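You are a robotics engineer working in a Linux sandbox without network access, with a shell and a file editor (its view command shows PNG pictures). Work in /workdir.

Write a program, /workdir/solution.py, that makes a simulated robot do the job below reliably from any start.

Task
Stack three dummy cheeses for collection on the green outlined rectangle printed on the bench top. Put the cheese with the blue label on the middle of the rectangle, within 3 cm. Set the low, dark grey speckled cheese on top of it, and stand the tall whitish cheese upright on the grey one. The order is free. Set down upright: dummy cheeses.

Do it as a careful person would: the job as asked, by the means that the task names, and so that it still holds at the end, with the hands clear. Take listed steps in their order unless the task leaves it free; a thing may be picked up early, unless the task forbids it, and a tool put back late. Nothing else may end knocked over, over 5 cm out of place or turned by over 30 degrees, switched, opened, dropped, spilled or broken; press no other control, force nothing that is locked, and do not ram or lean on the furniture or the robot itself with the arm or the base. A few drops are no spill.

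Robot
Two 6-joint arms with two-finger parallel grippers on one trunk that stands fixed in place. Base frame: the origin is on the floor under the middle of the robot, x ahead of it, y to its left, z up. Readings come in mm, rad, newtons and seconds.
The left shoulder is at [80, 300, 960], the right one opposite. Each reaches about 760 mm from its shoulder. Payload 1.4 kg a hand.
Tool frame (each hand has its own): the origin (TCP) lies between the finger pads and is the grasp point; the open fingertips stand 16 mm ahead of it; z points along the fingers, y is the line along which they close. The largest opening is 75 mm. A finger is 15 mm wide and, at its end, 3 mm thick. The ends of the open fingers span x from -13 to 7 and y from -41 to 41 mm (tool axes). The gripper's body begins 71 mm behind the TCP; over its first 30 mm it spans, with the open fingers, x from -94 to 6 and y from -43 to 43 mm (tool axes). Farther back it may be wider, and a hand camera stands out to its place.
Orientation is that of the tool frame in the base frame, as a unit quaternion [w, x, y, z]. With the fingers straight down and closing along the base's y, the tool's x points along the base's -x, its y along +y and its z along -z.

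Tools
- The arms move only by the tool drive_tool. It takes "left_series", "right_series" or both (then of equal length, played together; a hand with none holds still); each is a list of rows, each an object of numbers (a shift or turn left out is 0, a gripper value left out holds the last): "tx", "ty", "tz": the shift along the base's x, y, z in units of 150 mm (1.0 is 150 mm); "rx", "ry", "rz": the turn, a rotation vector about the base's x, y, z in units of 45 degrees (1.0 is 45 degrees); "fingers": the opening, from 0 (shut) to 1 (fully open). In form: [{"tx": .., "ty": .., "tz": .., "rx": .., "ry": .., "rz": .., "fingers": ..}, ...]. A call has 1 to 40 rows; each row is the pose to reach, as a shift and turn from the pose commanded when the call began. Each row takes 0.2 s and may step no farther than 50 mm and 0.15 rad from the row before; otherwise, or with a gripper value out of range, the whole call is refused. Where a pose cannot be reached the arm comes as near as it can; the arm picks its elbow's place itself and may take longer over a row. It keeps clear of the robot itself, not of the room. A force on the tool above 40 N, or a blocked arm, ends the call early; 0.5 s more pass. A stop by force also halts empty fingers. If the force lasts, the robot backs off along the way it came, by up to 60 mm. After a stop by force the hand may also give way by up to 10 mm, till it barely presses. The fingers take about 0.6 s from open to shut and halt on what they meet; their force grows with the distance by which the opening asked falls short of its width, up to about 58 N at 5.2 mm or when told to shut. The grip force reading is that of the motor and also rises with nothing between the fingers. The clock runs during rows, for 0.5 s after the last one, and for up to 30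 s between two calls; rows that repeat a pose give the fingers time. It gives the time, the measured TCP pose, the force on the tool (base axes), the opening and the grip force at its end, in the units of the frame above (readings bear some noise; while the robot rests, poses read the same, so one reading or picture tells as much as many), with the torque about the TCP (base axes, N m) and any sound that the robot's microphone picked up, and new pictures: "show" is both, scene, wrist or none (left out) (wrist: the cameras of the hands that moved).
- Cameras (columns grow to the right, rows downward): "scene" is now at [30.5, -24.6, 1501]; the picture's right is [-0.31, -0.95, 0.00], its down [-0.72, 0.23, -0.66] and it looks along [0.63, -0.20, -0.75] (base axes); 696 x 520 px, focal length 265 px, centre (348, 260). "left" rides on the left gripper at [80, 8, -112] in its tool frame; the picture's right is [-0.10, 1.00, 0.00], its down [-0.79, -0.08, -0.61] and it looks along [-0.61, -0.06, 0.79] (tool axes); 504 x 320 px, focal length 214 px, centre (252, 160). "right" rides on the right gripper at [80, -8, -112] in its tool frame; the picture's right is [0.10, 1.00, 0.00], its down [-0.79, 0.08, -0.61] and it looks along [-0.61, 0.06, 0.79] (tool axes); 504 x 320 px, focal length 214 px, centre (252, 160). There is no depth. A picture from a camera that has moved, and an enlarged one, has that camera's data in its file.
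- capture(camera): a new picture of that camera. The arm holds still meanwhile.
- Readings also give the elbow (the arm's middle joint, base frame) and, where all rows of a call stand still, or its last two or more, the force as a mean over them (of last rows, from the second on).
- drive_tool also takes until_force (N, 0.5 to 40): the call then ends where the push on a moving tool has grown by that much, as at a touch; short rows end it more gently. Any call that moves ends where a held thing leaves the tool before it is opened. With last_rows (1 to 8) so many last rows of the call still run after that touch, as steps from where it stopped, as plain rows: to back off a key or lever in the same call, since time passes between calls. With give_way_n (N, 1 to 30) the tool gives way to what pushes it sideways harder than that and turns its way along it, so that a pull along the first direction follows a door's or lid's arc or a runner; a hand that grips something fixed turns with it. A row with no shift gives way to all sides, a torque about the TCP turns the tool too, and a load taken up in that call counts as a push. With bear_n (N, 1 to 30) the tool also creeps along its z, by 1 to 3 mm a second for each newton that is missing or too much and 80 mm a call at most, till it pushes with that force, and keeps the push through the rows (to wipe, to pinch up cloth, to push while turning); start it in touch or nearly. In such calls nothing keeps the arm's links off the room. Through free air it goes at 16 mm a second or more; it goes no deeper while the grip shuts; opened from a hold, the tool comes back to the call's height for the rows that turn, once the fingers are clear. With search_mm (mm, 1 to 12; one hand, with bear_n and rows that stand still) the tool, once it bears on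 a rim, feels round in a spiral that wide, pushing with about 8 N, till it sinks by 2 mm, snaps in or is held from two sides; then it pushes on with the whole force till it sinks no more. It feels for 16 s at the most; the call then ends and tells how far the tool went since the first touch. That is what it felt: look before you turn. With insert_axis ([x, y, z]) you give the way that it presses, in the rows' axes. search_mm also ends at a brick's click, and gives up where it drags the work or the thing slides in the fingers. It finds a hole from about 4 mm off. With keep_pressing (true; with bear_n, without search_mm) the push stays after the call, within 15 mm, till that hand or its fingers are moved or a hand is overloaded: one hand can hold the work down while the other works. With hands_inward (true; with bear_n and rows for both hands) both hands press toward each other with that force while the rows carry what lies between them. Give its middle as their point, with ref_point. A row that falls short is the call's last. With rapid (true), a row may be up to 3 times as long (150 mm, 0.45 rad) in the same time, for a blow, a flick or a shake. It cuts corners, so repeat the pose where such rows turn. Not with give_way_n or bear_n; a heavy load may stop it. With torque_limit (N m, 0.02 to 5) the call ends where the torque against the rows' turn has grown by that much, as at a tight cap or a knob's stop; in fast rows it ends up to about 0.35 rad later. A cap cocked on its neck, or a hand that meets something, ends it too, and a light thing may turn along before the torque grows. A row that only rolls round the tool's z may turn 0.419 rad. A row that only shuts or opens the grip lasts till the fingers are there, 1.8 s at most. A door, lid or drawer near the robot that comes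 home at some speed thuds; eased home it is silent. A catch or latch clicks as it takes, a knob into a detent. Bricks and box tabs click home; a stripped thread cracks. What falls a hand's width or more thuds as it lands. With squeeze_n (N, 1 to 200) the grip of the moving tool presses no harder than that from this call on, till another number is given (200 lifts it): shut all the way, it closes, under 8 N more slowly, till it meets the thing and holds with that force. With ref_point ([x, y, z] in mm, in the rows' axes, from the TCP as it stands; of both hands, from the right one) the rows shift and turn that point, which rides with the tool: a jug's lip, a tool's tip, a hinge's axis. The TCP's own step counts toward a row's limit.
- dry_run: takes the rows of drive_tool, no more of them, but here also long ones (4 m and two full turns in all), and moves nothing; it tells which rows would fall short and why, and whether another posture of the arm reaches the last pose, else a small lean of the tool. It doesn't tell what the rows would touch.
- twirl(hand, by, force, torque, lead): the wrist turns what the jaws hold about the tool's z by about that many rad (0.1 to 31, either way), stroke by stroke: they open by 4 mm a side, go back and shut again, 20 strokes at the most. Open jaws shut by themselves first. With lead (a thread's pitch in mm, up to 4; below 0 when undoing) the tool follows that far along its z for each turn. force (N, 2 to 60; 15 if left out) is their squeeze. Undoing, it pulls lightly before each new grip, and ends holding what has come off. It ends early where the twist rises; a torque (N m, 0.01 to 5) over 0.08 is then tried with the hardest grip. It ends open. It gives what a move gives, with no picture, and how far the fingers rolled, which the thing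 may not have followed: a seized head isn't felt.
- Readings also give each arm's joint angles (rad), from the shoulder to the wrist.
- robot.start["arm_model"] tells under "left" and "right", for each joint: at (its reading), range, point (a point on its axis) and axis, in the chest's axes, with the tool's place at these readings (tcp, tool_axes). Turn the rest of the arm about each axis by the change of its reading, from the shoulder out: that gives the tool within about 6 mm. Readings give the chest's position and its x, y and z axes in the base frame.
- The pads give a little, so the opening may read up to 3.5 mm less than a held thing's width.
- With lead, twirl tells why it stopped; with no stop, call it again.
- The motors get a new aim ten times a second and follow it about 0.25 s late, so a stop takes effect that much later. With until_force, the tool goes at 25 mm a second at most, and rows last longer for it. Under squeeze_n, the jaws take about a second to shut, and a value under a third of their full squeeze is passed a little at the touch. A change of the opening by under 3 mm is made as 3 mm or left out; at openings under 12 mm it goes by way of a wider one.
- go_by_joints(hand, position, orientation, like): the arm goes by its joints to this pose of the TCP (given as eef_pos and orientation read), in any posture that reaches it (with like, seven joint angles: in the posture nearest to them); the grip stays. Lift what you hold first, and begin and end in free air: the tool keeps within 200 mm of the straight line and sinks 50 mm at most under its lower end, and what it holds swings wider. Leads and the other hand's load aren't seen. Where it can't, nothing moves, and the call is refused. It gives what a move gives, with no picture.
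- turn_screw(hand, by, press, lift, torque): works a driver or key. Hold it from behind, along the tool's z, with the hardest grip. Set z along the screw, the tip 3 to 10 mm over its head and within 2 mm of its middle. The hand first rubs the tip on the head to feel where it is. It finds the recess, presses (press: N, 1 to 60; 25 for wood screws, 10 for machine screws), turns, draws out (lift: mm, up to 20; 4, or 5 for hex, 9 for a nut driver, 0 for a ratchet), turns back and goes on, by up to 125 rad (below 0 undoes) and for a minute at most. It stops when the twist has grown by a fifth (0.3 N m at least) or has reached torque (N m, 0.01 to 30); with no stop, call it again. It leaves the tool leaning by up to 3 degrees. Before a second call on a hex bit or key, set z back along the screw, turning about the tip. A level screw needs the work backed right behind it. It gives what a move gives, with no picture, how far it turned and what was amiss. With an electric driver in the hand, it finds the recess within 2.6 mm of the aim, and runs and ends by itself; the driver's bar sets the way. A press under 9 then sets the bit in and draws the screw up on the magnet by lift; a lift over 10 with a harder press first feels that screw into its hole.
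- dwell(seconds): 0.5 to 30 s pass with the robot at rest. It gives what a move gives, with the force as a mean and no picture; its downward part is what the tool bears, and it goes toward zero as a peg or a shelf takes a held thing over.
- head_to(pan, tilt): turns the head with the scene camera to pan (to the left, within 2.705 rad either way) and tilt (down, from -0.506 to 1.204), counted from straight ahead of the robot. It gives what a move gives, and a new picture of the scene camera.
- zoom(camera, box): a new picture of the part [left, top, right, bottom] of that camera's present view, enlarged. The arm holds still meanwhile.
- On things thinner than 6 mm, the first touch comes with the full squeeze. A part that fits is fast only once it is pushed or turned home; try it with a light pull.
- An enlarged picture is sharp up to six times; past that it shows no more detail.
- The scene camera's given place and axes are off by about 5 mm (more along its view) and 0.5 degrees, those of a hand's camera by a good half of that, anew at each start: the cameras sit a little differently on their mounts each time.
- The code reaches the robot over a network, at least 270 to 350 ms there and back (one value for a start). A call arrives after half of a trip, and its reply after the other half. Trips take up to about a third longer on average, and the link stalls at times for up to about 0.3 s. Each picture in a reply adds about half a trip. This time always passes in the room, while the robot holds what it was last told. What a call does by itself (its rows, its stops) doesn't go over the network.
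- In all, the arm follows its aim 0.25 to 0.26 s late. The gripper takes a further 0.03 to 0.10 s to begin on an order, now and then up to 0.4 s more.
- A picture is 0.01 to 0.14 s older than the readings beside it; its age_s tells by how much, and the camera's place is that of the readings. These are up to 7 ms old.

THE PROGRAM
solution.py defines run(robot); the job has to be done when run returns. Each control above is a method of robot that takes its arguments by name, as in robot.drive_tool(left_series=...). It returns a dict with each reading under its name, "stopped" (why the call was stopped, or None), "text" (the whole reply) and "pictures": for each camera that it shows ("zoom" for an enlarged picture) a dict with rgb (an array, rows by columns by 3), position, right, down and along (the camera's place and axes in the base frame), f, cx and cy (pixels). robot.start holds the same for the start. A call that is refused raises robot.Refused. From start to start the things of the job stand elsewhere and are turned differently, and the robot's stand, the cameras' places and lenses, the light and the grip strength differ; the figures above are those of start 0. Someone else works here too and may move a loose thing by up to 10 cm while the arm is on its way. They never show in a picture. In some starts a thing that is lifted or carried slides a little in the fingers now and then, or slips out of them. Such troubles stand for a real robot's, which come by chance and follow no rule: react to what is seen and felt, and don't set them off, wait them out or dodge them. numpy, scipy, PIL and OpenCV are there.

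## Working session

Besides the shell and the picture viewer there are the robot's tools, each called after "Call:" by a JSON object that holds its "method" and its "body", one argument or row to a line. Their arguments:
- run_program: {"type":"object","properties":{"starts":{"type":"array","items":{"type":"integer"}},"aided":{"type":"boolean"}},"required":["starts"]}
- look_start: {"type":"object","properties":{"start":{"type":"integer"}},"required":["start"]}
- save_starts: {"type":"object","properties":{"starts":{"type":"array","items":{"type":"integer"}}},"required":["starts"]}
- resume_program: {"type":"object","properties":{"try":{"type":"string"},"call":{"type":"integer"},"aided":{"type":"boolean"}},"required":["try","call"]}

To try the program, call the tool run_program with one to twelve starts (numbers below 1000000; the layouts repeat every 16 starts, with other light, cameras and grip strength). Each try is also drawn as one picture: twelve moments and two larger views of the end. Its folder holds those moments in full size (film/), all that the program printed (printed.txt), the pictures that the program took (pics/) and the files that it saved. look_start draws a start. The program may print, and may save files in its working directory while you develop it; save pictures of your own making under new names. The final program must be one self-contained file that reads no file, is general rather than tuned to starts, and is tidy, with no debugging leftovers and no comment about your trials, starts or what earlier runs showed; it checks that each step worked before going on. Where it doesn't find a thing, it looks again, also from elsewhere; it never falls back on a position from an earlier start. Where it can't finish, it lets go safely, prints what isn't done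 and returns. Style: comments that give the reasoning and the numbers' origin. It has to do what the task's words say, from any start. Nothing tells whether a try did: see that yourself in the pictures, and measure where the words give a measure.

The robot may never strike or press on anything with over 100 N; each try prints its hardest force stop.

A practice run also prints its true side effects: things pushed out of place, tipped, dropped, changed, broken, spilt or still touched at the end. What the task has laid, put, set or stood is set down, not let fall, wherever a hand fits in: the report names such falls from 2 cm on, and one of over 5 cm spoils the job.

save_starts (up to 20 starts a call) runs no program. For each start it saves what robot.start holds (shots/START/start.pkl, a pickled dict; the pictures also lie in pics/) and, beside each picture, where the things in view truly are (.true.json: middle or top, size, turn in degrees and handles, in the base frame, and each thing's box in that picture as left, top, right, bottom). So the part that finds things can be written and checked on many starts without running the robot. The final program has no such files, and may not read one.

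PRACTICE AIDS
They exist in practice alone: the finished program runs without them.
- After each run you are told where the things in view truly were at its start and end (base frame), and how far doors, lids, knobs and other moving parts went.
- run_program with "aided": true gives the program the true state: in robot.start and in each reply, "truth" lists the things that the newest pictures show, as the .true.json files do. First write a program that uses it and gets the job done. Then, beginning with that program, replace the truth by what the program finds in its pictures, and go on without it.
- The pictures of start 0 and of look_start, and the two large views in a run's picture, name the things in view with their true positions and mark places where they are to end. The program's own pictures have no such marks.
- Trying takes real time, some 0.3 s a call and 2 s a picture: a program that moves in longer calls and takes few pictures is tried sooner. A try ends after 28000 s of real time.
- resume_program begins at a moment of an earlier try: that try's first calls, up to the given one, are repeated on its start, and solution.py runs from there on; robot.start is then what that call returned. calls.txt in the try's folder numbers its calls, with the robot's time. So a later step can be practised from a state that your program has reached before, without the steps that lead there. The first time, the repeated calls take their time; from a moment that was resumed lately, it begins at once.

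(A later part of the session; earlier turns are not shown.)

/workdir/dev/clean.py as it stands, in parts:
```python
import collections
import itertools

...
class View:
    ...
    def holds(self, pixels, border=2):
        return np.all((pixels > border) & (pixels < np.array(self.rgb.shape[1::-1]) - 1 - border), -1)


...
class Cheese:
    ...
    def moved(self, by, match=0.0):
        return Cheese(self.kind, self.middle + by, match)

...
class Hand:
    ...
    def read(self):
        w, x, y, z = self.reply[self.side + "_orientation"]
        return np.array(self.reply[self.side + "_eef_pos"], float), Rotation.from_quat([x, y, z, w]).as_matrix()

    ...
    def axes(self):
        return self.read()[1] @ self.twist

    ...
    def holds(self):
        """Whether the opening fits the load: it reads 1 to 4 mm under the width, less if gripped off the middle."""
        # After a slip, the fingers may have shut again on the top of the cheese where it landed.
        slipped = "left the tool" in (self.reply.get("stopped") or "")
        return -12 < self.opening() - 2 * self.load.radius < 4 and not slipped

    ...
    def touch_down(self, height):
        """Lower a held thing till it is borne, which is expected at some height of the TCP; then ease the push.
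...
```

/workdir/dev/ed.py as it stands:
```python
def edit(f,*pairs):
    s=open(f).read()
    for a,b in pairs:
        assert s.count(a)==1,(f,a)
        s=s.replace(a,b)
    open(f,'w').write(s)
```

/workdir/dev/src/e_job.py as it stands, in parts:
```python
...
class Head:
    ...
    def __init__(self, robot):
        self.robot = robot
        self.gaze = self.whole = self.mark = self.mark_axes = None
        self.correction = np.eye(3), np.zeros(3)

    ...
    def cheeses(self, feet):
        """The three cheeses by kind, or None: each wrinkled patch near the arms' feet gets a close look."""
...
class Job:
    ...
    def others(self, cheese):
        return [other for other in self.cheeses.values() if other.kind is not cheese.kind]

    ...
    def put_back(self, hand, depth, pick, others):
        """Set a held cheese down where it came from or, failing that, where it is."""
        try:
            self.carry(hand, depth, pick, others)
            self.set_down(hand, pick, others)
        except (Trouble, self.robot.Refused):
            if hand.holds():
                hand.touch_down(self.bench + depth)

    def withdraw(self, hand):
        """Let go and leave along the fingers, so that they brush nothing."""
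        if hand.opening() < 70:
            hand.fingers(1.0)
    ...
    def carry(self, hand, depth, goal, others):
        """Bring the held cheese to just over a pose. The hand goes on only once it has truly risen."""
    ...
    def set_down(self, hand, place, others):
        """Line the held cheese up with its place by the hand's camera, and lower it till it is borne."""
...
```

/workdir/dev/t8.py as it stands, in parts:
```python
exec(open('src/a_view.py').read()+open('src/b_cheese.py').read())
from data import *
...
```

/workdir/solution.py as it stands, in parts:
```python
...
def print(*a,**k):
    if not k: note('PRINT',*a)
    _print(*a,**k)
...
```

```bash
cd /workdir/dev; grep -h "FAR\|MOVE blue\|STOP" ../runs/02[12]*/notes.txt | sed 's/  */ /g; s/\[ /[/g; s/ \]/]/g' | cut -c1-130; grep -B9 -A5 "STOP" ../runs/022_start69/notes.txt | grep -v "STOP\|PRINT" | sed 's/  */ /g; s/F \[[^]]*\]//; s/\[ /[/g; s/ \]/]/g; s/vs guess \[[^]]*\]//; s/ err\[[^]]*\]//g' | cut -c1-135; awk 'length>120{print FILENAME": "FNR": "length}' src/[a-e]_*.py
```

```text
22 FAR 667
22 MOVE blue right [618.3 32.7 958.2] [30.8 58.] [664.1 30.3 958.2] [28.7 58.] reach [47.1 10.9]
50 MOVE blue right [663.2 33. 958.2] [28.9 58.] [611.5 -114.8 958.2] [18.6 58.] reach [10.5 110.3]
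23 FAR 675
23 MOVE blue right [556.4 -32.7 961.4] [38.5 58.] [676.9 -51.1 961.4] [22. 58.] reach [105.2 15.7]
50 MOVE blue right [674.6 -46.3 961.4] [22.4 58.] [595. -119.2 961.4] [18.7 58.] reach [16. 109.1]
23 FAR 688
23 MOVE blue right [599.2 -23.2 951.8] [27.2 58.] [674. -10.6 951.8] [25.2 58.] reach [86.2 18.7]
50 MOVE blue right [673.4 -10.9 951.8] [25.2 58.] [565.6 -169.9 951.8] [14.4 58.] reach [19.3 163.9]
23 FAR 659
23 MOVE blue left [595.7 75.1 962.8] [-32.9 55.5] [660.6 50.2 962.8] [-32.7 55.5] reach [91.8 27.4]
34 MOVE blue right [592.7 -3.6 953.8] [29.1 48.] [566.7 -64.3 953.8] [24.9 48.] reach [36.8 83.1]
47 STOP stopped in row 1 (right hand): the held thing left the tool; the commanded pose is now the measured one ['stopped in row 1
23 FAR 676
23 MOVE blue right [583.8 -23.3 950.1] [27.8 58.] [658.6 -7.5 950.1] [26. 58.] reach [88.7 19.9]
55 MOVE blue right [661.7 -6.7 950.1] [26. 58.] [552.4 -171.8 950.1] [14.6 58.] reach [17. 164.9]
38 to [564.3 -17.2 985.1] off [-0.6 0.7 -0.1] trim [3.5 2.3 -1.3] z 985.1  75.0
39 sight blue q0.56  vs true [2.7 2.8 2.2] vs tcp [33.6 -0.1 -33.] tilt 0
40 to [574.9 -10.7 974.8] off [0.3 0. 0.1] trim [4. 1.8 -1.3] z 974.9  75.0
41 to [585.8 -4.6 963.5] off [1.9 0.9 3.4] trim [3.8 1.8 -1.3] z 967.0  75.0
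42 to [593.1 -0.6 956.] off [-2.2 0.3 -0.6] trim [2.2 1. -4.1] z 955.5  75.0
43 fingers 56.8
44 to [591.5 -1.2 972.6] off [-0. 0.4 8.4] trim [4. 0.8 12.] z 981.0  56.8
45 to [566.7 -64.3 972.6] off [6.9 3.2 9.4] trim [3.9 1.1 12.] z 982.0  50.8
46 sight blue q0.43  vs true [1.9 -0.1 1.4] vs tcp [-1.4 -0.5 -30.7] tilt 0
47 to [568.4 -62.9 989.5] off [6.7 1.6 -4.9] trim [0. 0. 0.] z 984.6  28.0
48 fingers 75.0
49 to [505.8 -90.8 1050.5] off [2.9 0.7 -2.5] trim [0. 0. 0.] z 1048.0  75.0
50 to [460. -300. 1101.8] off [0.3 -2.3 -5.9] trim [0. 0. 0.] z 1096.0  75.0
```

```bash
cd /workdir/dev; sed -n '/^def pose_cost/,$p' src/d_plan.py; sed -n '/    def free_spots/,/    def plan/p' src/e_job.py; grep -n "self.gaze" src/*.py
```

```text
def pose_cost(hand, poses, others, bench, least_room):
    """How awkward it is to come down along the fingers to each pose and rise from it; inf if it can't be."""
    way_in = [backed_off(poses, LOOK_BACK), backed_off(poses, CLOSE_LOOK), run_up(poses, others)]
    reach = np.min([hand.reach_left(station) for station in way_in + [poses]], 0)
    to_lift = np.minimum(reach, hand.reach_left(shifted(poses, (CARRY_GAP + RISING_LAG) * UP)))
    # A nudge could topple the tall cheese.
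    clear = np.min([hand_room(station, others) for station in way_in]
                   + [hand_room(poses, [other for other in others if other.kind is TALL])], 0)
    room = np.minimum(clear, hand_room(poses, others))
    under, sight = camera_room(poses, bench), sight_room(poses, others, bench)
    # Where a grip has failed on a cheese that is still there, another direction is the better bet.
    failures = sum(np.all(np.abs(poses - pick)[:, :4] < [15, 15, 15, 0.4], 1) for pick in hand.failed_picks)
    # Each gap costs what it lacks of about twice the hand's usual error.
    cost = (np.maximum(22 - to_lift, 0) + 2 * np.maximum(22 - room, 0) + 1.5 * np.maximum(24 - under, 0)
            + np.maximum(12 - sight, 0) + 2 * DETOUR_COST * (failures + (room < LEAST_ROOM)))
    possible = (reach > SPARE_REACH) & (clear > LEAST_ROOM) & (room > least_room) & (under > 9) & (sight > 0)
    return np.where(possible, cost, np.inf)


def leaves_free(cheese, hand, pick, place, bench):
    """Whether a cheese leaves room for both ends of another's move, even if it is set down 10 mm off."""
    return np.isfinite(pose_cost(hand, np.array([pick, place]), [cheese], bench, LEAST_ROOM + 10)).all()


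def grip_costs(hand, kind, middles, others, bench, least_room):
    """For a cheese at each of some places, and for each way to grip: the best pose of the hand, and its cost."""
    poses = np.zeros((len(middles), len(GRIPS), len(SWINGS), 5))
    poses[..., 3] = hand.bearing(middles.T)[:, None, None] + SWINGS
    poses[..., 4] = LEANS[:, None]
    poses[..., :3] = middles[:, None, None] - SHORT[:, None, None] * heading(poses[..., 3])
    poses[..., 2] += kind.grip + HIGHER[:, None] - kind.height / 2
    costs = pose_cost(hand, poses.reshape(-1, 5), others, bench, np.repeat(least_room, len(GRIPS) * len(SWINGS)))
    costs = costs.reshape(poses.shape[:3]) + 15 * np.abs(SWINGS) + 2 * DETOUR_COST * (SHORT[:, None] > 0)
    return costs.min(2), np.take_along_axis(poses, costs.argmin(2)[..., None, None], 2)[:, :, 0]


def way_cost(hand, pick, place, others, bench, load):
    """How high a cheese has to be carried, and so how far it would fall if it slipped; inf if out of reach."""
    way = np.vstack(carry_legs(pick, place, others, bench, load))
    if hand.reach_left(way).min() < 0:
        return np.inf
    # Height that the goal itself asks for counts less.
    return np.maximum(way[:, 2, None] - CARRY_GAP - [bench + load[1], place[2]], 0).mean(0) @ [0.1, 0.4]


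def plan_move(hands, cheese, goals, spots, others, bench):
    """The moves, each (hand, pick pose, place pose), that bring a cheese to one of some goals; none if none can.

    The lean is the same at both ends of a move, so that the cheese stays level. Where no hand can
    do both ends well with one lean, the cheese goes by way of a free spot on the bench.
    """
    middles = np.vstack([cheese.middle, goals, spots])
    ends = np.arange(1, 1 + len(goals))
    # Only picking up may nudge a neighbour.
    least_room = np.r_[-MOST_NUDGE, np.full(len(middles) - 1, LEAST_ROOM)]
    costs, poses = map(np.array, zip(*(grip_costs(hand, cheese.kind, middles, others, bench, least_room)
                                       for hand in hands)))

    def best_move(start, targets):
        """(cost, [move]) from one of the middles to the best of some others. Ways are slow to rate, so go by grips."""
        lengths = np.linalg.norm(middles[targets] - middles[start], axis=1)
        grips = costs[:, [start]] + costs[:, targets] + 0.02 * lengths[:, None]
        least, best = np.inf, []
        for which, target, grip in np.transpose(np.unravel_index(np.argsort(grips, axis=None)[:40], grips.shape)):
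            if grips[which, target, grip] >= least:
                break
            hand, pick, place = hands[which], poses[which, start, grip], poses[which, targets[target], grip]
            load = cheese.radius + SHORT[grip], cheese.kind.grip + HIGHER[grip]
            cost = grips[which, target, grip] + way_cost(hand, pick, place, others, bench, load)
            if cost < least:
                least, best = cost, [(hand, pick, place)]
        return least, best

    least, best = best_move(0, ends)
    for spot in range(1 + len(goals), len(middles)):
        (there, first), (onward, second) = best_move(0, [spot]), best_move(spot, ends)
        if there + onward + DETOUR_COST < least:
            least, best = there + onward + DETOUR_COST, first + second
    return best
    def free_spots(self, cheese):
        """Places for a cheese's middle, well inside what is known to be bench, that are in nothing's way."""
        # The rectangle is printed square to the bench's edges, so a box square to it round the known places is bench.
        known = (self.footing - self.head.mark) @ self.head.mark_axes[:, :2]
        spots = grid(*[np.arange(-400, 401, 20)] * 2, [cheese.kind.height / 2])
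        free = np.all((spots[:, :2] > known.min(0) + 12) & (spots[:, :2] < known.max(0) - 12), 1)
        spots = self.head.mark + spots @ self.head.mark_axes.T
        for other in self.others(cheese):
            free &= other.distance(spots) > ELBOW_ROOM
        if cheese.kind is not BLUE:
            free &= np.linalg.norm((spots - self.head.mark)[:, :2], axis=1) > ELBOW_ROOM
        return spots[free & (cheese.distance(spots) > 30)]

    def plan(self, cheese, goals, without=None):
src/e_job.py:13:        self.gaze = self.whole = self.mark = self.mark_axes = None
src/e_job.py:26:        self.gaze, self.correction = None, (np.eye(3), np.zeros(3))
src/e_job.py:36:        self.gaze, self.correction = gaze, (self.mark_axes @ axes.T, middle, self.mark - middle)
```

```bash
cd /workdir/dev; export OMP_NUM_THREADS=1 OPENBLAS_NUM_THREADS=1; python3 - <<'E'
from ed import edit
edit('src/a_view.py',("import collections\n",'''"""Stack the blue-labelled, the grey and the tall dummy cheese on the green rectangle.

The head camera finds the rectangle and the cheeses. The arms' readings are off by some degrees,
so each hand is first calibrated on the rectangle and then steers the last stretch by its own camera.
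After every move the head looks again, and the next move follows from what it sees; that also
deals with a cheese that has slipped or that someone has moved. Lengths are in mm, angles in rad.
"""
import collections
import contextlib
'''))
edit('src/e_job.py',
("self.gaze = self.whole","self.whole"),
("self.gaze, self.correction = None, (np.eye(3), np.zeros(3))","self.correction = np.eye(3), np.zeros(3)"),
("self.gaze, self.correction = gaze, (self.mark_axes @ axes.T, middle, self.mark - middle)","self.correction = self.mark_axes @ axes.T, middle, self.mark - middle"),
('''        try:
            self.carry(hand, depth, pick, others)
            self.set_down(hand, pick, others)
        except (Trouble, self.robot.Refused):
            if hand.holds():
                hand.touch_down(self.bench + depth)
''','''        try:
            self.carry(hand, depth, pick, others)
            self.set_down(hand, pick, others)
        except (Trouble, self.robot.Refused):
            if hand.holds():
                # Every way lies over the bench, so the cheese is down after this even if no touch is felt.
                with contextlib.suppress(Trouble):
                    hand.touch_down(self.bench + depth)
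'''))
edit('src/d_plan.py',
('''of some others. Ways are slow to rate, so go by grips."""''','''of some others."""'''),
("        grips = costs[:, [start]]","        totals = costs[:, [start]]"),
("        for which, target, grip in np.transpose(np.unravel_index(np.argsort(grips, axis=None)[:40], grips.shape)):\n            if grips[","        # Ways are slow to rate, so only those between the best ends are.\n        for which, target, grip in np.transpose(np.unravel_index(np.argsort(totals, axis=None)[:40], totals.shape)):\n            if totals["),
("cost = grips[","cost = totals["),
("to one of some goals; none if none can.","to one of some goals, or []."))
E
./mk.sh; awk 'length>120{print FILENAME": "FNR": "length}' clean.py; python3 t13.py > /tmp/new3.txt; diff <(sed 's/ [0-9.]*$//' /tmp/new3.txt) <(sed 's/ [0-9.]*$//' /tmp/new2.txt) && echo same
python3 - <<'E'
import ast,re,builtins,collections
s=open('/workdir/solution.py').read(); t=ast.parse(s)
words=collections.Counter(re.findall(r'\w+',s))
names={n.name for n in ast.walk(t) if isinstance(n,(ast.FunctionDef,ast.ClassDef))}|{n.id for n in ast.walk(t) if isinstance(n,ast.Name) and isinstance(n.ctx,ast.Store)}|{n.attr for n in ast.walk(t) if isinstance(n,ast.Attribute) and isinstance(n.ctx,ast.Store)}
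print('unused',[n for n in names if words[n]<2])
import symtable
top=symtable.symtable(s,'s','exec'); G={x.get_name() for x in top.get_symbols() if x.is_assigned() or x.is_imported()}|set(dir(builtins))
def walk(tb):
    for x in tb.get_symbols():
        if x.is_global() and x.get_name() not in G: print('undefined',tb.get_name(),x.get_name())
    for c in tb.get_children(): walk(c)
walk(top)
E
```

```text
1247 /workdir/solution.py
same
unused ['run']
```

Call:
{"method": "run_program", "body": {
  "starts": [108,109,110,111,112,113,114,115]
}}

```text
start 108: the program ran to its end; ended at 188 s after 106 calls; force stops 0; side effects: none; picture: runs/023_start108/film.png
truly, at the start (base frame, mm): blue-labelled dummy cheese middle [595.0, -15.0, 948.0], turned 70.0 degrees; green pick-up mark top [565.0, -165.0, 930.0], turned -90.0 degrees; ash grey dummy cheese middle [481.0, -12.0, 947.0], turned -64.0 degrees; tall white dummy cheese middle [531.0, 112.0, 959.0], turned 142.0 degrees; top right drawer middle [629.0, 5.0, 798.0], slid to 0.0 (shut 0.0, open 380.0)
truly, at the end (base frame, mm): blue-labelled dummy cheese middle [565.0, -165.0, 948.0], turned 57.0 degrees; green pick-up mark top [565.0, -165.0, 930.0], turned -90.0 degrees; ash grey dummy cheese middle [569.0, -164.0, 983.0], turned -83.0 degrees; tall white dummy cheese middle [567.0, -165.0, 1029.0], turned 115.0 degrees; reject tray middle [800.0, -150.0, 955.0], turned -90.0 degrees; undersized dummy cheese middle [800.0, -110.0, 947.0], turned -90.0 degrees; round dummy cheese middle [810.0, 135.0, 954.0], turned -90.0 degrees; pass tray middle [800.0, 90.0, 955.0], turned -90.0 degrees; wire rack middle [835.0, 470.0, 936.0], turned -89.0 degrees; top right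 drawer middle [629.0, 5.0, 798.0], slid to 0.0 (shut 0.0, open 380.0)
truly, parts that move: top right drawer slides from 0 (shut) to 380 (open) mm: 0 at the start, 0 to 0 on the way, 0 at the end; second right drawer slides from 0 (shut) to 380 (open) mm: 0 at the start, 0 to 0 on the way, 0 at the end; third right drawer slides from 0 (shut) to 380 (open) mm: 0 at the start, 0 to 0 on the way, 0 at the end

start 109: the program ran to its end; ended at 183 s after 105 calls; force stops 0; side effects: none; picture: runs/023_start109/film.png
truly, at the start (base frame, mm): blue-labelled dummy cheese middle [561.0, -35.0, 948.0], turned -79.0 degrees; green pick-up mark top [565.0, -165.0, 930.0], turned -90.0 degrees; ash grey dummy cheese middle [479.0, 18.0, 947.0], turned 95.0 degrees; tall white dummy cheese middle [550.0, 106.0, 959.0], turned -115.0 degrees; top right drawer middle [629.0, 5.0, 798.0], slid to 0.0 (shut 0.0, open 380.0)
truly, at the end (base frame, mm): blue-labelled dummy cheese middle [564.0, -164.0, 948.0], turned -72.0 degrees; green pick-up mark top [565.0, -165.0, 930.0], turned -90.0 degrees; ash grey dummy cheese middle [565.0, -165.0, 983.0], turned 73.0 degrees; tall white dummy cheese middle [565.0, -165.0, 1029.0], turned -139.0 degrees; reject tray middle [800.0, -150.0, 955.0], turned -90.0 degrees; round dummy cheese middle [810.0, 135.0, 954.0], turned -90.0 degrees; undersized dummy cheese middle [800.0, -110.0, 947.0], turned -90.0 degrees; pass tray middle [800.0, 90.0, 955.0], turned -90.0 degrees
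truly, parts that move: top right drawer slides from 0 (shut) to 380 (open) mm: 0 at the start, 0 to 0 on the way, 0 at the end; second right drawer slides from 0 (shut) to 380 (open) mm: 0 at the start, 0 to 0 on the way, 0 at the end

start 110: the program ran to its end; ended at 204 s after 117 calls; force stops 0; side effects: none; picture: runs/023_start110/film.png
truly, at the start (base frame, mm): blue-labelled dummy cheese middle [538.0, -76.0, 948.0], turned -159.0 degrees; green pick-up mark top [424.0, -163.0, 930.0], turned -135.0 degrees; ash grey dummy cheese middle [472.0, 4.0, 947.0], turned 63.0 degrees; tall white dummy cheese middle [594.0, 28.0, 959.0], turned -135.0 degrees; reject tray middle [601.0, -318.0, 955.0], turned -135.0 degrees; undersized dummy cheese middle [629.0, -290.0, 947.0], turned -135.0 degrees; top right drawer middle [590.0, -88.0, 798.0], slid to 0.0 (shut 0.0, open 380.0)
truly, at the end (base frame, mm): blue-labelled dummy cheese middle [425.0, -160.0, 948.0], turned -158.0 degrees; green pick-up mark top [424.0, -163.0, 930.0], turned -135.0 degrees; ash grey dummy cheese middle [426.0, -161.0, 983.0], turned 47.0 degrees; tall white dummy cheese middle [425.0, -159.0, 1029.0], turned -160.0 degrees; reject tray middle [601.0, -318.0, 955.0], turned -135.0 degrees; undersized dummy cheese middle [629.0, -290.0, 947.0], turned -135.0 degrees; pass tray middle [771.0, -149.0, 955.0], turned -135.0 degrees; top right drawer middle [590.0, -88.0, 798.0], slid to 0.0 (shut 0.0, open 380.0); round dummy cheese middle [810.0, -124.0, 954.0], turned -135.0 degrees; emergency stop middle [772.0, -567.0, 1023.0], slid to 0.0 (shut 0.0, open 7.0); scan button middle [826.0, -522.0, 1000.0], slid to -0.0 (shut 0.0, open 4.0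); suction cup middle [877.0, -297.0, 949.0], turned -135.0 degrees
truly, parts that move: top right drawer slides from 0 (shut) to 380 (open) mm: 0 at the start, 0 to 0 on the way, 0 at the end; emergency stop slides from 0 (shut) to 7 (open) mm: 0 at the start, 0 to 0 on the way, 0 at the end; scan button slides from 0 (shut) to 4 (open) mm: -0 at the start, -0 to -0 on the way, -0 at the end; second right drawer slides from 0 (shut) to 380 (open) mm: 0 at the start, 0 to 0 on the way, 0 at the end; reset button slides from 0 (shut) to 4 (open) mm: -0 at the start, -0 to -0 on the way, -0 at the end
Looking again, because the blue-labelled cheese is not where it was.

start 111: the program ran to its end; ended at 327 s after 180 calls; force stops 0; side effects: grey cheese tipped; picture: runs/023_start111/film.png
truly, at the start (base frame, mm): blue-labelled dummy cheese middle [544.0, -27.0, 948.0], turned -6.0 degrees; green pick-up mark top [615.0, -115.0, 930.0], turned -90.0 degrees; ash grey dummy cheese middle [533.0, 60.0, 947.0], turned -90.0 degrees; tall white dummy cheese middle [588.0, 140.0, 959.0], turned -90.0 degrees; top right drawer middle [679.0, 55.0, 798.0], slid to 0.0 (shut 0.0, open 380.0); second right drawer middle [679.0, 55.0, 649.0], slid to 0.0 (shut 0.0, open 380.0)
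truly, at the end (base frame, mm): blue-labelled dummy cheese middle [615.0, -114.0, 948.0], turned -47.0 degrees; green pick-up mark top [615.0, -115.0, 930.0], turned -90.0 degrees; ash grey dummy cheese middle [612.0, -114.0, 983.0], turned 166.0 degrees; tall white dummy cheese middle [613.0, -114.0, 1029.0], turned -116.0 degrees; round dummy cheese middle [848.0, 185.0, 954.0], turned -90.0 degrees; pass tray middle [838.0, 140.0, 955.0], turned -90.0 degrees; top right drawer middle [679.0, 55.0, 798.0], slid to 0.0 (shut 0.0, open 380.0)
truly, parts that move: top right drawer slides from 0 (shut) to 380 (open) mm: 0 at the start, 0 to 0 on the way, 0 at the end; second right drawer slides from 0 (shut) to 380 (open) mm: 0 at the start, 0 to 0 on the way, 0 at the end
Looking again, because the grey cheese is not where it was.
Looking again, because a move was stopped in row 5 (right hand): the held thing left the tool.
Looking again, because a move was stopped in row 8 (right hand): the held thing left the tool.

start 112: the program ran to its end; ended at 184 s after 108 calls; force stops 0; side effects: none; picture: runs/023_start112/film.png
truly, at the start (base frame, mm): blue-labelled dummy cheese middle [538.0, 8.0, 948.0], turned -4.0 degrees; green pick-up mark top [515.0, -115.0, 930.0], turned -90.0 degrees; ash grey dummy cheese middle [443.0, 36.0, 947.0], turned -85.0 degrees; tall white dummy cheese middle [500.0, 140.0, 959.0], turned -90.0 degrees; top right drawer middle [579.0, 55.0, 798.0], slid to 0.0 (shut 0.0, open 380.0); reject tray middle [750.0, -100.0, 955.0], turned -90.0 degrees; undersized dummy cheese middle [750.0, -60.0, 947.0], turned -90.0 degrees; second right drawer middle [579.0, 55.0, 649.0], slid to 0.0 (shut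 0.0, open 380.0)
truly, at the end (base frame, mm): blue-labelled dummy cheese middle [515.0, -117.0, 948.0], turned -14.0 degrees; green pick-up mark top [515.0, -115.0, 930.0], turned -90.0 degrees; ash grey dummy cheese middle [515.0, -117.0, 983.0], turned -104.0 degrees; tall white dummy cheese middle [517.0, -116.0, 1029.0], turned -113.0 degrees; round dummy cheese middle [760.0, 185.0, 954.0], turned -90.0 degrees; pass tray middle [750.0, 140.0, 955.0], turned -90.0 degrees; reject tray middle [750.0, -100.0, 955.0], turned -90.0 degrees; undersized dummy cheese middle [750.0, -60.0, 947.0], turned -90.0 degrees; top right drawer middle [579.0, 55.0, 798.0], slid to 0.0 (shut 0.0, open 380.0); wire rack middle [785.0, 520.0, 936.0], turned -89.0 degrees; flat orange dummy cheese middle [850.0, 300.0, 944.0], turned -90.0 degrees
truly, parts that move: top right drawer slides from 0 (shut) to 380 (open) mm: 0 at the start, 0 to 0 on the way, 0 at the end; second right drawer slides from 0 (shut) to 380 (open) mm: 0 at the start, 0 to 0 on the way, 0 at the end

start 113: the program ran to its end; ended at 233 s after 131 calls; force stops 0; side effects: none; picture: runs/023_start113/film.png
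truly, at the start (base frame, mm): blue-labelled dummy cheese middle [575.0, -26.0, 948.0], turned -42.0 degrees; green pick-up mark top [615.0, -115.0, 930.0], turned -90.0 degrees; ash grey dummy cheese middle [545.0, 60.0, 947.0], turned -90.0 degrees; tall white dummy cheese middle [579.0, 165.0, 959.0], turned -109.0 degrees; top right drawer middle [679.0, 55.0, 798.0], slid to 0.0 (shut 0.0, open 380.0); second right drawer middle [679.0, 55.0, 649.0], slid to 0.0 (shut 0.0, open 380.0)
truly, at the end (base frame, mm): blue-labelled dummy cheese middle [617.0, -113.0, 948.0], turned -52.0 degrees; green pick-up mark top [615.0, -115.0, 930.0], turned -90.0 degrees; ash grey dummy cheese middle [616.0, -113.0, 983.0], turned -108.0 degrees; tall white dummy cheese middle [617.0, -114.0, 1029.0], turned -137.0 degrees; round dummy cheese middle [860.0, 185.0, 954.0], turned -90.0 degrees; top right drawer middle [679.0, 55.0, 798.0], slid to 0.0 (shut 0.0, open 380.0); pass tray middle [850.0, 140.0, 955.0], turned -90.0 degrees
truly, parts that move: top right drawer slides from 0 (shut) to 380 (open) mm: 0 at the start, 0 to 0 on the way, 0 at the end; second right drawer slides from 0 (shut) to 380 (open) mm: 0 at the start, 0 to 0 on the way, 0 at the end

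start 114: the program ran to its end; ended at 240 s after 133 calls; force stops 0; side effects: none; picture: runs/023_start114/film.png
truly, at the start (base frame, mm): blue-labelled dummy cheese middle [598.0, -17.0, 948.0], turned -167.0 degrees; green pick-up mark top [565.0, -165.0, 930.0], turned -90.0 degrees; ash grey dummy cheese middle [483.0, 4.0, 947.0], turned -45.0 degrees; tall white dummy cheese middle [537.0, 108.0, 959.0], turned -57.0 degrees; top right drawer middle [629.0, 5.0, 798.0], slid to 0.0 (shut 0.0, open 380.0)
truly, at the end (base frame, mm): blue-labelled dummy cheese middle [564.0, -165.0, 948.0], turned -178.0 degrees; green pick-up mark top [565.0, -165.0, 930.0], turned -90.0 degrees; ash grey dummy cheese middle [564.0, -165.0, 983.0], turned -73.0 degrees; tall white dummy cheese middle [565.0, -166.0, 1029.0], turned -83.0 degrees; reject tray middle [800.0, -150.0, 955.0], turned -90.0 degrees; undersized dummy cheese middle [800.0, -110.0, 947.0], turned -90.0 degrees; round dummy cheese middle [810.0, 135.0, 954.0], turned -90.0 degrees; pass tray middle [800.0, 90.0, 955.0], turned -90.0 degrees; wire rack middle [835.0, 470.0, 936.0], turned -89.0 degrees; top right drawer middle [629.0, 5.0, 798.0], slid to 0.0 (shut 0.0, open 380.0)
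truly, parts that move: top right drawer slides from 0 (shut) to 380 (open) mm: 0 at the start, 0 to 0 on the way, 0 at the end; second right drawer slides from 0 (shut) to 380 (open) mm: 0 at the start, 0 to 0 on the way, 0 at the end
Looking again, because the blue-labelled cheese is not where it was.
Looking again, because a move was stopped in row 6 (right hand): the held thing left the tool.

start 115: the program ran to its end; ended at 179 s after 104 calls; force stops 0; side effects: none; picture: runs/023_start115/film.png
truly, at the start (base frame, mm): blue-labelled dummy cheese middle [577.0, -30.0, 948.0], turned -161.0 degrees; green pick-up mark top [565.0, -165.0, 930.0], turned -90.0 degrees; ash grey dummy cheese middle [484.0, -20.0, 947.0], turned 163.0 degrees; tall white dummy cheese middle [534.0, 106.0, 959.0], turned -69.0 degrees; top right drawer middle [629.0, 5.0, 798.0], slid to 0.0 (shut 0.0, open 380.0)
truly, at the end (base frame, mm): blue-labelled dummy cheese middle [567.0, -163.0, 948.0], turned -173.0 degrees; green pick-up mark top [565.0, -165.0, 930.0], turned -90.0 degrees; ash grey dummy cheese middle [568.0, -164.0, 983.0], turned 145.0 degrees; tall white dummy cheese middle [567.0, -163.0, 1029.0], turned -95.0 degrees; reject tray middle [800.0, -150.0, 955.0], turned -90.0 degrees; round dummy cheese middle [810.0, 135.0, 954.0], turned -90.0 degrees; undersized dummy cheese middle [800.0, -110.0, 947.0], turned -90.0 degrees; pass tray middle [800.0, 90.0, 955.0], turned -90.0 degrees
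truly, parts that move: top right drawer slides from 0 (shut) to 380 (open) mm: 0 at the start, 0 to 0 on the way, 0 at the end; second right drawer slides from 0 (shut) to 380 (open) mm: 0 at the start, 0 to 0 on the way, 0 at the end
```

```bash
cd /workdir/runs/023_start111; ls pics | grep png | tr '\n' ' ' | sed 's/_zoom.png//g'; grep -n "left the tool\|stopped" calls.txt | cut -c1-120; head -c 300 calls.txt
```

```text
000_left.png 000_right.png 000_scene.png 001_scene.png 002 003 005_right.png 008_right.png 011_right.png 012 016_left.png 018_left.png 021_left.png 022 025 026 027 028 032 035 044 048 060 061 062 063 066 070 071 072 073 076 079 093 094 095 096 099 103 112 118 119 120 122 124 128 137 139 142 152 153 154 156 160 167 170 180 181 182 184 188 197 199 202 213 214 1 1.3 s head_to
2 1.9 s zoom
3 3.9 s zoom
4 6.2 s drive_tool
5 6.6 s capture
6 10.8 s drive_tool
7 11.2 s capture
8 13.5 s drive_tool
9 13.8 s capture
10 14.8 s zoom
11 18.2 s drive_tool
12 20.1 s drive_tool
13 20.5 s capture
14 24.8 s drive_tool
15 25.2 s capture
16 28.2 s drive_tool
17 28.6 s capt
```

```bash
cd /workdir/runs/023_start111; python3 - <<'E'
import cv2,numpy as np
ims=[cv2.resize(cv2.imread(f'pics/{n}_zoom.png'),(464,346)) for n in ('094','112','119','137','153','156','160','181','214')]
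cv2.imwrite('/workdir/pics/a.png',np.vstack([np.hstack(ims[i:i+3]) for i in (0,3,6)]))
E
```

```text
(no output)
```

View /workdir/pics/a.png

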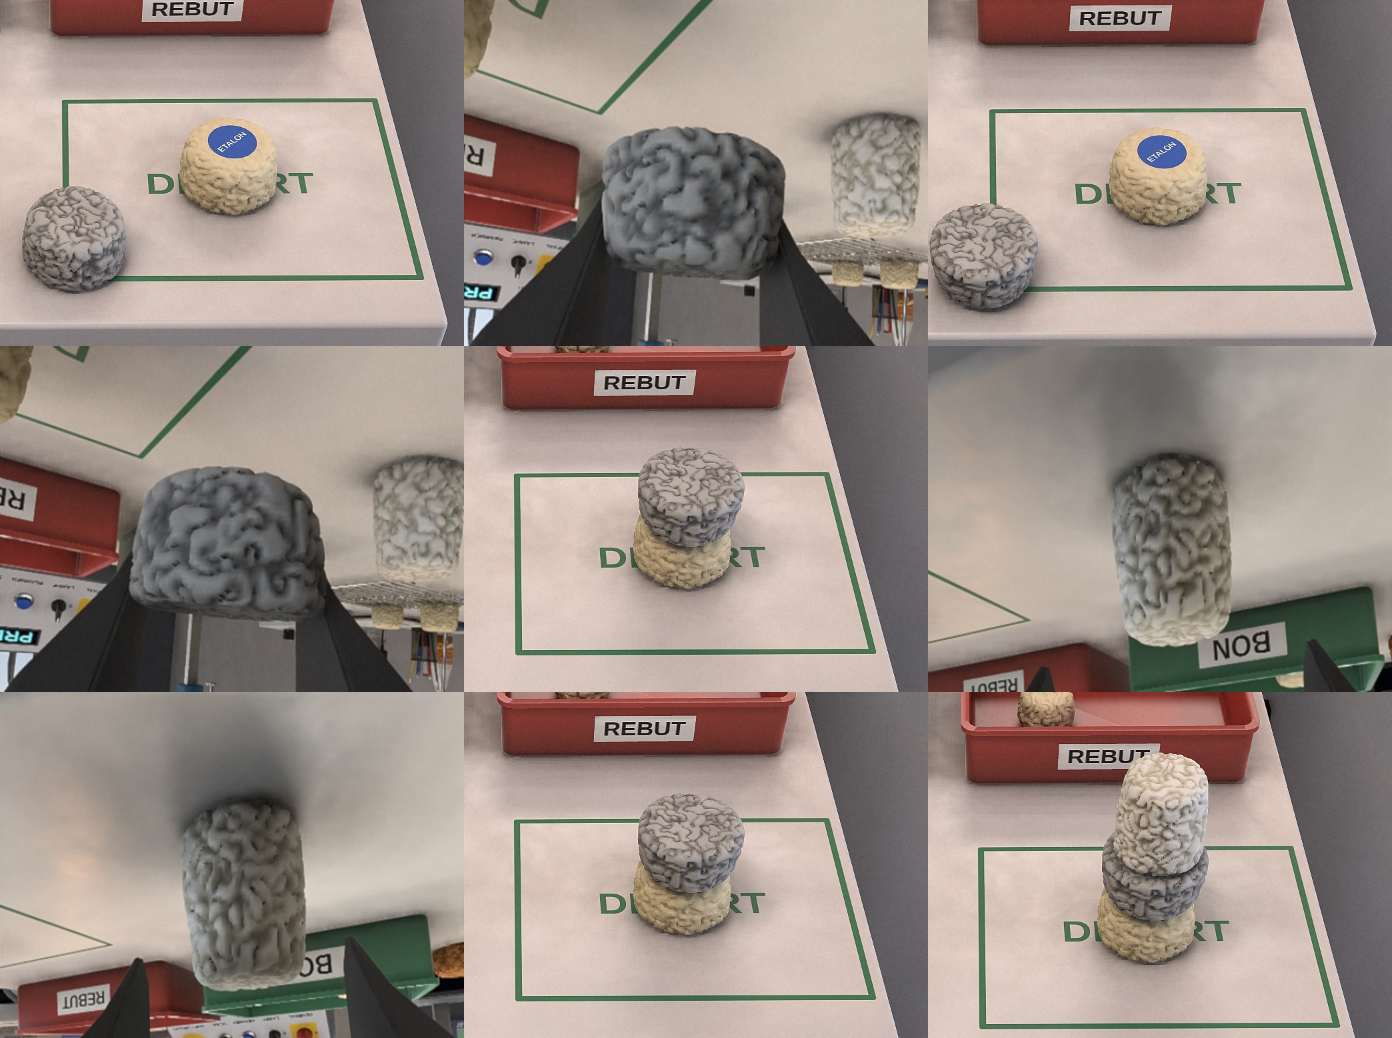

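```bash
cd /workdir/dev; ls; wc -l src/*.py; cat src/a_view.py
```

```text
base0.py
clean.py
clean_old.py
data.py
ed.py
kin.py
mk.sh
mont.py
old16.py
pnp.py
pnp2.py
set.pkl
show.py
src
src_og
src_v16
src_v19
sum.sh
t1.py
t10.py
t11.py
t12.py
t13.py
t14.py
t15.py
t16.py
t17.py
t18.py
t19.py
t2.py
t20.py
t21.py
t22.py
t23.py
t24.py
t25.py
t26.py
t27.py
t28.py
t29.py
t3.py
t30.py
t31.py
t32.py
t33.py
t4.py
t5.py
t6.py
t7.py
t8.py
t9.py
v1.py
v2.py
variants.py
  198 src/a_view.py
  278 src/b_cheese.py
  272 src/c_hand.py
  205 src/d_plan.py
  294 src/e_job.py
   94 src/x_aided.py
   61 src/x_dev.py
   16 src/x_far.py
   22 src/x_hide.py
   13 src/x_reach.py
    6 src/x_resume.py
   18 src/x_scramble.py
 1477 total
"""Stack the blue-labelled, the grey and the tall dummy cheese on the green rectangle.

The head camera finds the rectangle and the cheeses. The arms' readings are off by some degrees,
so each hand is first calibrated on the rectangle and then steers the last stretch by its own camera.
After every move the head looks again, and the next move follows from what it sees; that also
deals with a cheese that has slipped or that someone has moved. Lengths are in mm, angles in rad.
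"""
import collections
import contextlib
import itertools

import cv2
import numpy as np
from scipy import ndimage
from scipy.optimize import least_squares
from scipy.spatial.transform import Rotation

UP = np.array([0.0, 0.0, 1.0])


# ---------------------------------------------------------------- pictures

def turn(vector):
    """The matrix (or matrices) of a rotation vector (or several)."""
    return Rotation.from_rotvec(vector).as_matrix()


def heading(angle):
    """The level unit vector at an angle from the base's x."""
    return np.stack([np.cos(angle), np.sin(angle), np.zeros_like(angle)], -1)


def unit(vectors):
    return vectors / np.maximum(np.linalg.norm(vectors, axis=-1, keepdims=True), 1e-9)


def grid(*axes):
    """All combinations of the given values, one to a row."""
    return np.array(list(itertools.product(*axes)), float)


def around(points, margin):
    """The corners of a cube about each of some points."""
    return (np.reshape(points, (-1, 1, 3)) + grid(*[(-margin, margin)] * 3)).reshape(-1, 3)


def blur(image, sigma):
    return cv2.GaussianBlur(image, (0, 0), max(sigma, 0.3))


def disc(width):
    return cv2.getStructuringElement(cv2.MORPH_ELLIPSE, (max(3, int(width) | 1),) * 2)


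def sample(image, pixels, outside=0.0):
    """A one-channel image's values at (column, row) places."""
    return ndimage.map_coordinates(image, [pixels[..., 1], pixels[..., 0]], order=1, cval=outside)


class View:
    """A picture with its pinhole camera."""

    def __init__(self, picture):
        self.rgb = np.asarray(picture["rgb"], np.float32)
        self.at = np.array(picture["position"], float)
        self.axes = np.array([picture["right"], picture["down"], picture["along"]], float)
        self.f = picture["f"]
        # The camera's centre counts from the picture's edge, arrays from a pixel's middle.
        self.centre = np.array([picture["cx"], picture["cy"]]) - 0.5
        self.layers = None  # what rind_edges derives from the picture, kept for its next call

    def correct(self, rotation, pivot, shift=0.0):
        """Turn the camera about a point, then shift it."""
        self.at = pivot + rotation @ (self.at - pivot) + shift
        self.axes = self.axes @ rotation.T
        return self

    def pixel(self, points):
        seen = (points - self.at) @ self.axes.T
        return self.centre + self.f * seen[..., :2] / np.maximum(seen[..., 2:], 1.0)

    def ray(self, pixels):
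        flat = (np.asarray(pixels) - self.centre) / self.f
        return flat @ self.axes[:2] + self.axes[2]

    def on_level(self, pixels, height):
        ray = self.ray(pixels)
        return self.at + ray * (height - self.at[2]) / ray[..., 2:]

    def scale(self, point):
        """Pixels to the millimetre at a point."""
        return self.f / max((point - self.at) @ self.axes[2], 1.0)

    def holds(self, pixels, border=2):
        return np.all((pixels > border) & (pixels < np.array(self.rgb.shape[1::-1]) - 1 - border), -1)


def zoom(robot, camera, whole, points):
    """An enlarged picture of the part of a camera's whole view that holds some points."""
    size = np.array(whole.rgb.shape[1::-1], float)
    pixels = np.clip(whole.pixel(points), 0, size)
    # Keep the picture's shape; past six times it shows no more.
    box = size * np.clip((np.ptp(pixels, axis=0) / size).max(), 1 / 6, 1)
    corner = np.clip((pixels.min(0) + pixels.max(0) - box) / 2, 0, size - box)
    return robot.zoom(camera=camera, box=np.rint(np.r_[corner, corner + box]).astype(int).tolist())["pictures"]["zoom"]


# ----------------------------------------------------------- the rectangle

# The printed outline measures 210 x 160 mm between the middles of its 4 mm lines.
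# Being flat and of known size, it is also the gauge for the bench's height and the hands' errors.
MARK_HALF = np.array([105.0, 80.0])
MARK_LINE = 4.0


def outline_samples(count=24):
    """Points on the outline, clear of its corners, and the line's direction at each."""
    corners = np.c_[MARK_HALF * [(1, 1), (-1, 1), (-1, -1), (1, -1)], np.zeros(4)]
    sides = np.roll(corners, -1, 0) - corners
    points = corners[:, None] + np.linspace(0.06, 0.94, count)[:, None] * sides[:, None]
    return points.reshape(-1, 3), np.repeat(unit(sides), count, 0)


OUTLINE, OUTLINE_WAY = outline_samples()


def green_ink(view, scale):
    """How much each pixel looks like a thin green line on a pale, plain ground (0 to 1)."""
    light = np.log(blur(view.rgb, 0.6) + 10)
    ground = cv2.morphologyEx(light, cv2.MORPH_CLOSE, disc(2 * MARK_LINE * scale + 5))
    red, green, _ = np.moveaxis(ground - light, -1, 0)
    # Green ink takes up to a third less of the green than of the red; grey lines take both alike.
    # The cameras smear colour more than brightness, so colour only gates the line.
    ink = red * np.clip(8 * blur(red - green, 1.5) / (blur(red, 1.5) + 0.02), 0, 1)
    pale = (ground.min(-1) > np.log(90)) & (np.ptp(ground, axis=-1) < 0.35)
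    return np.tanh(3 * ink) * pale


def fit_outline(view, ink, rotation, middle):
    """Pull a guessed pose of the rectangle onto the ink: (share of it on ink, rotation, middle)."""
    width = max(MARK_LINE * view.scale(middle), 2.5)
    share = 0.0
    for span in (3.0, 2.0, 1.4, 1.4):
        points = OUTLINE @ rotation.T
        pixels = view.pixel(middle + points)
        across = unit(view.pixel(middle + points + OUTLINE_WAY @ rotation.T) - pixels)[:, ::-1] * [1, -1]
        steps = np.linspace(-span * width, span * width, 41)
        profile = sample(ink, pixels[:, None] + steps[:, None] * across[:, None])
        found = (profile.max(1) > 0.2) & view.holds(pixels, width)
        if found.sum() < 20:
            return 0.0, rotation, middle
        weight = np.maximum(profile - 0.5 * profile.max(1, keepdims=True), 0)[found]
        lines = pixels[found] + across[found] * (weight @ steps / weight.sum(1))[:, None]

        def misses(change):
            moved = view.pixel(middle + change[3:] + points[found] @ turn(change[:3]).T)
            # The small pull toward no change only matters where whole sides are hidden.
            return np.r_[((moved - lines) * across[found]).sum(1), 10 * change[:3], 0.03 * change[3:]]

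        fit = least_squares(misses, np.zeros(6), loss="cauchy", f_scale=0.1 * span * width,
                            x_scale=[0.01] * 3 + [1] * 3)
        rotation, middle = turn(fit.x[:3]) @ rotation, middle + fit.x[3:]
        share = np.sum(np.abs(fit.fun[:-6]) < 0.25 * width) / len(OUTLINE)
    return share, rotation, middle


def search_outline(view):
    """Find the rectangle anywhere within the arms' reach in a head picture, as fit_outline gives it."""
    ink = green_ink(view, view.f / 800)
    cell = 4.0
    xs, ys = np.arange(100, 950, cell), np.arange(-750, 750, cell)
    guesses = []
    # Work benches are about this high; the fit then gets the height from the outline's size.
    for height in (870, 900, 930, 960, 990):
        places = np.stack([*np.meshgrid(xs, ys, indexing="ij"), np.full((len(xs), len(ys)), height)], -1)
        plan = blur(sample(ink, view.pixel(places)), 1.0)
        for yaw in np.radians(np.arange(0, 180, 4)):
            stencil = np.zeros((71, 71), np.float32)
            cells = np.rint((OUTLINE @ turn(yaw * UP).T)[:, :2] / cell).astype(int) + 35
            stencil[cells[:, 0], cells[:, 1]] = 1
            match = cv2.filter2D(plan, -1, stencil, borderType=cv2.BORDER_CONSTANT)
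            guesses.append((match.max(), yaw, places.reshape(-1, 3)[match.argmax()]))
    guesses.sort(key=lambda guess: -guess[0])
    return max((fit_outline(view, ink, turn(yaw * UP), middle) for _, yaw, middle in guesses[:4]),
               key=lambda fit: fit[0])


def sight_outline(view, rotation, middle, tcp):
    """Find the rectangle in a hand's picture, which may be off by some degrees about the TCP."""
    ink = green_ink(view, 1.5 * view.scale(middle))
    errors = grid(*[np.radians(np.arange(-9, 10, 1.5))] * 3, *[(-8, 0, 8)] * 3)
    turns = turn(errors[:, :3])
    middles = tcp + turns @ (middle - tcp) + errors[:, 3:]
    points = middles[:, None] + OUTLINE[::3] @ np.swapaxes(turns @ rotation, 1, 2)
    match = sample(blur(cv2.dilate(ink, disc(5)), 2.0), view.pixel(points)).sum(1)
    return max((fit_outline(view, ink, turns[i] @ rotation, middles[i]) for i in np.argsort(-match)[:40:4]),
               key=lambda fit: fit[0])
```

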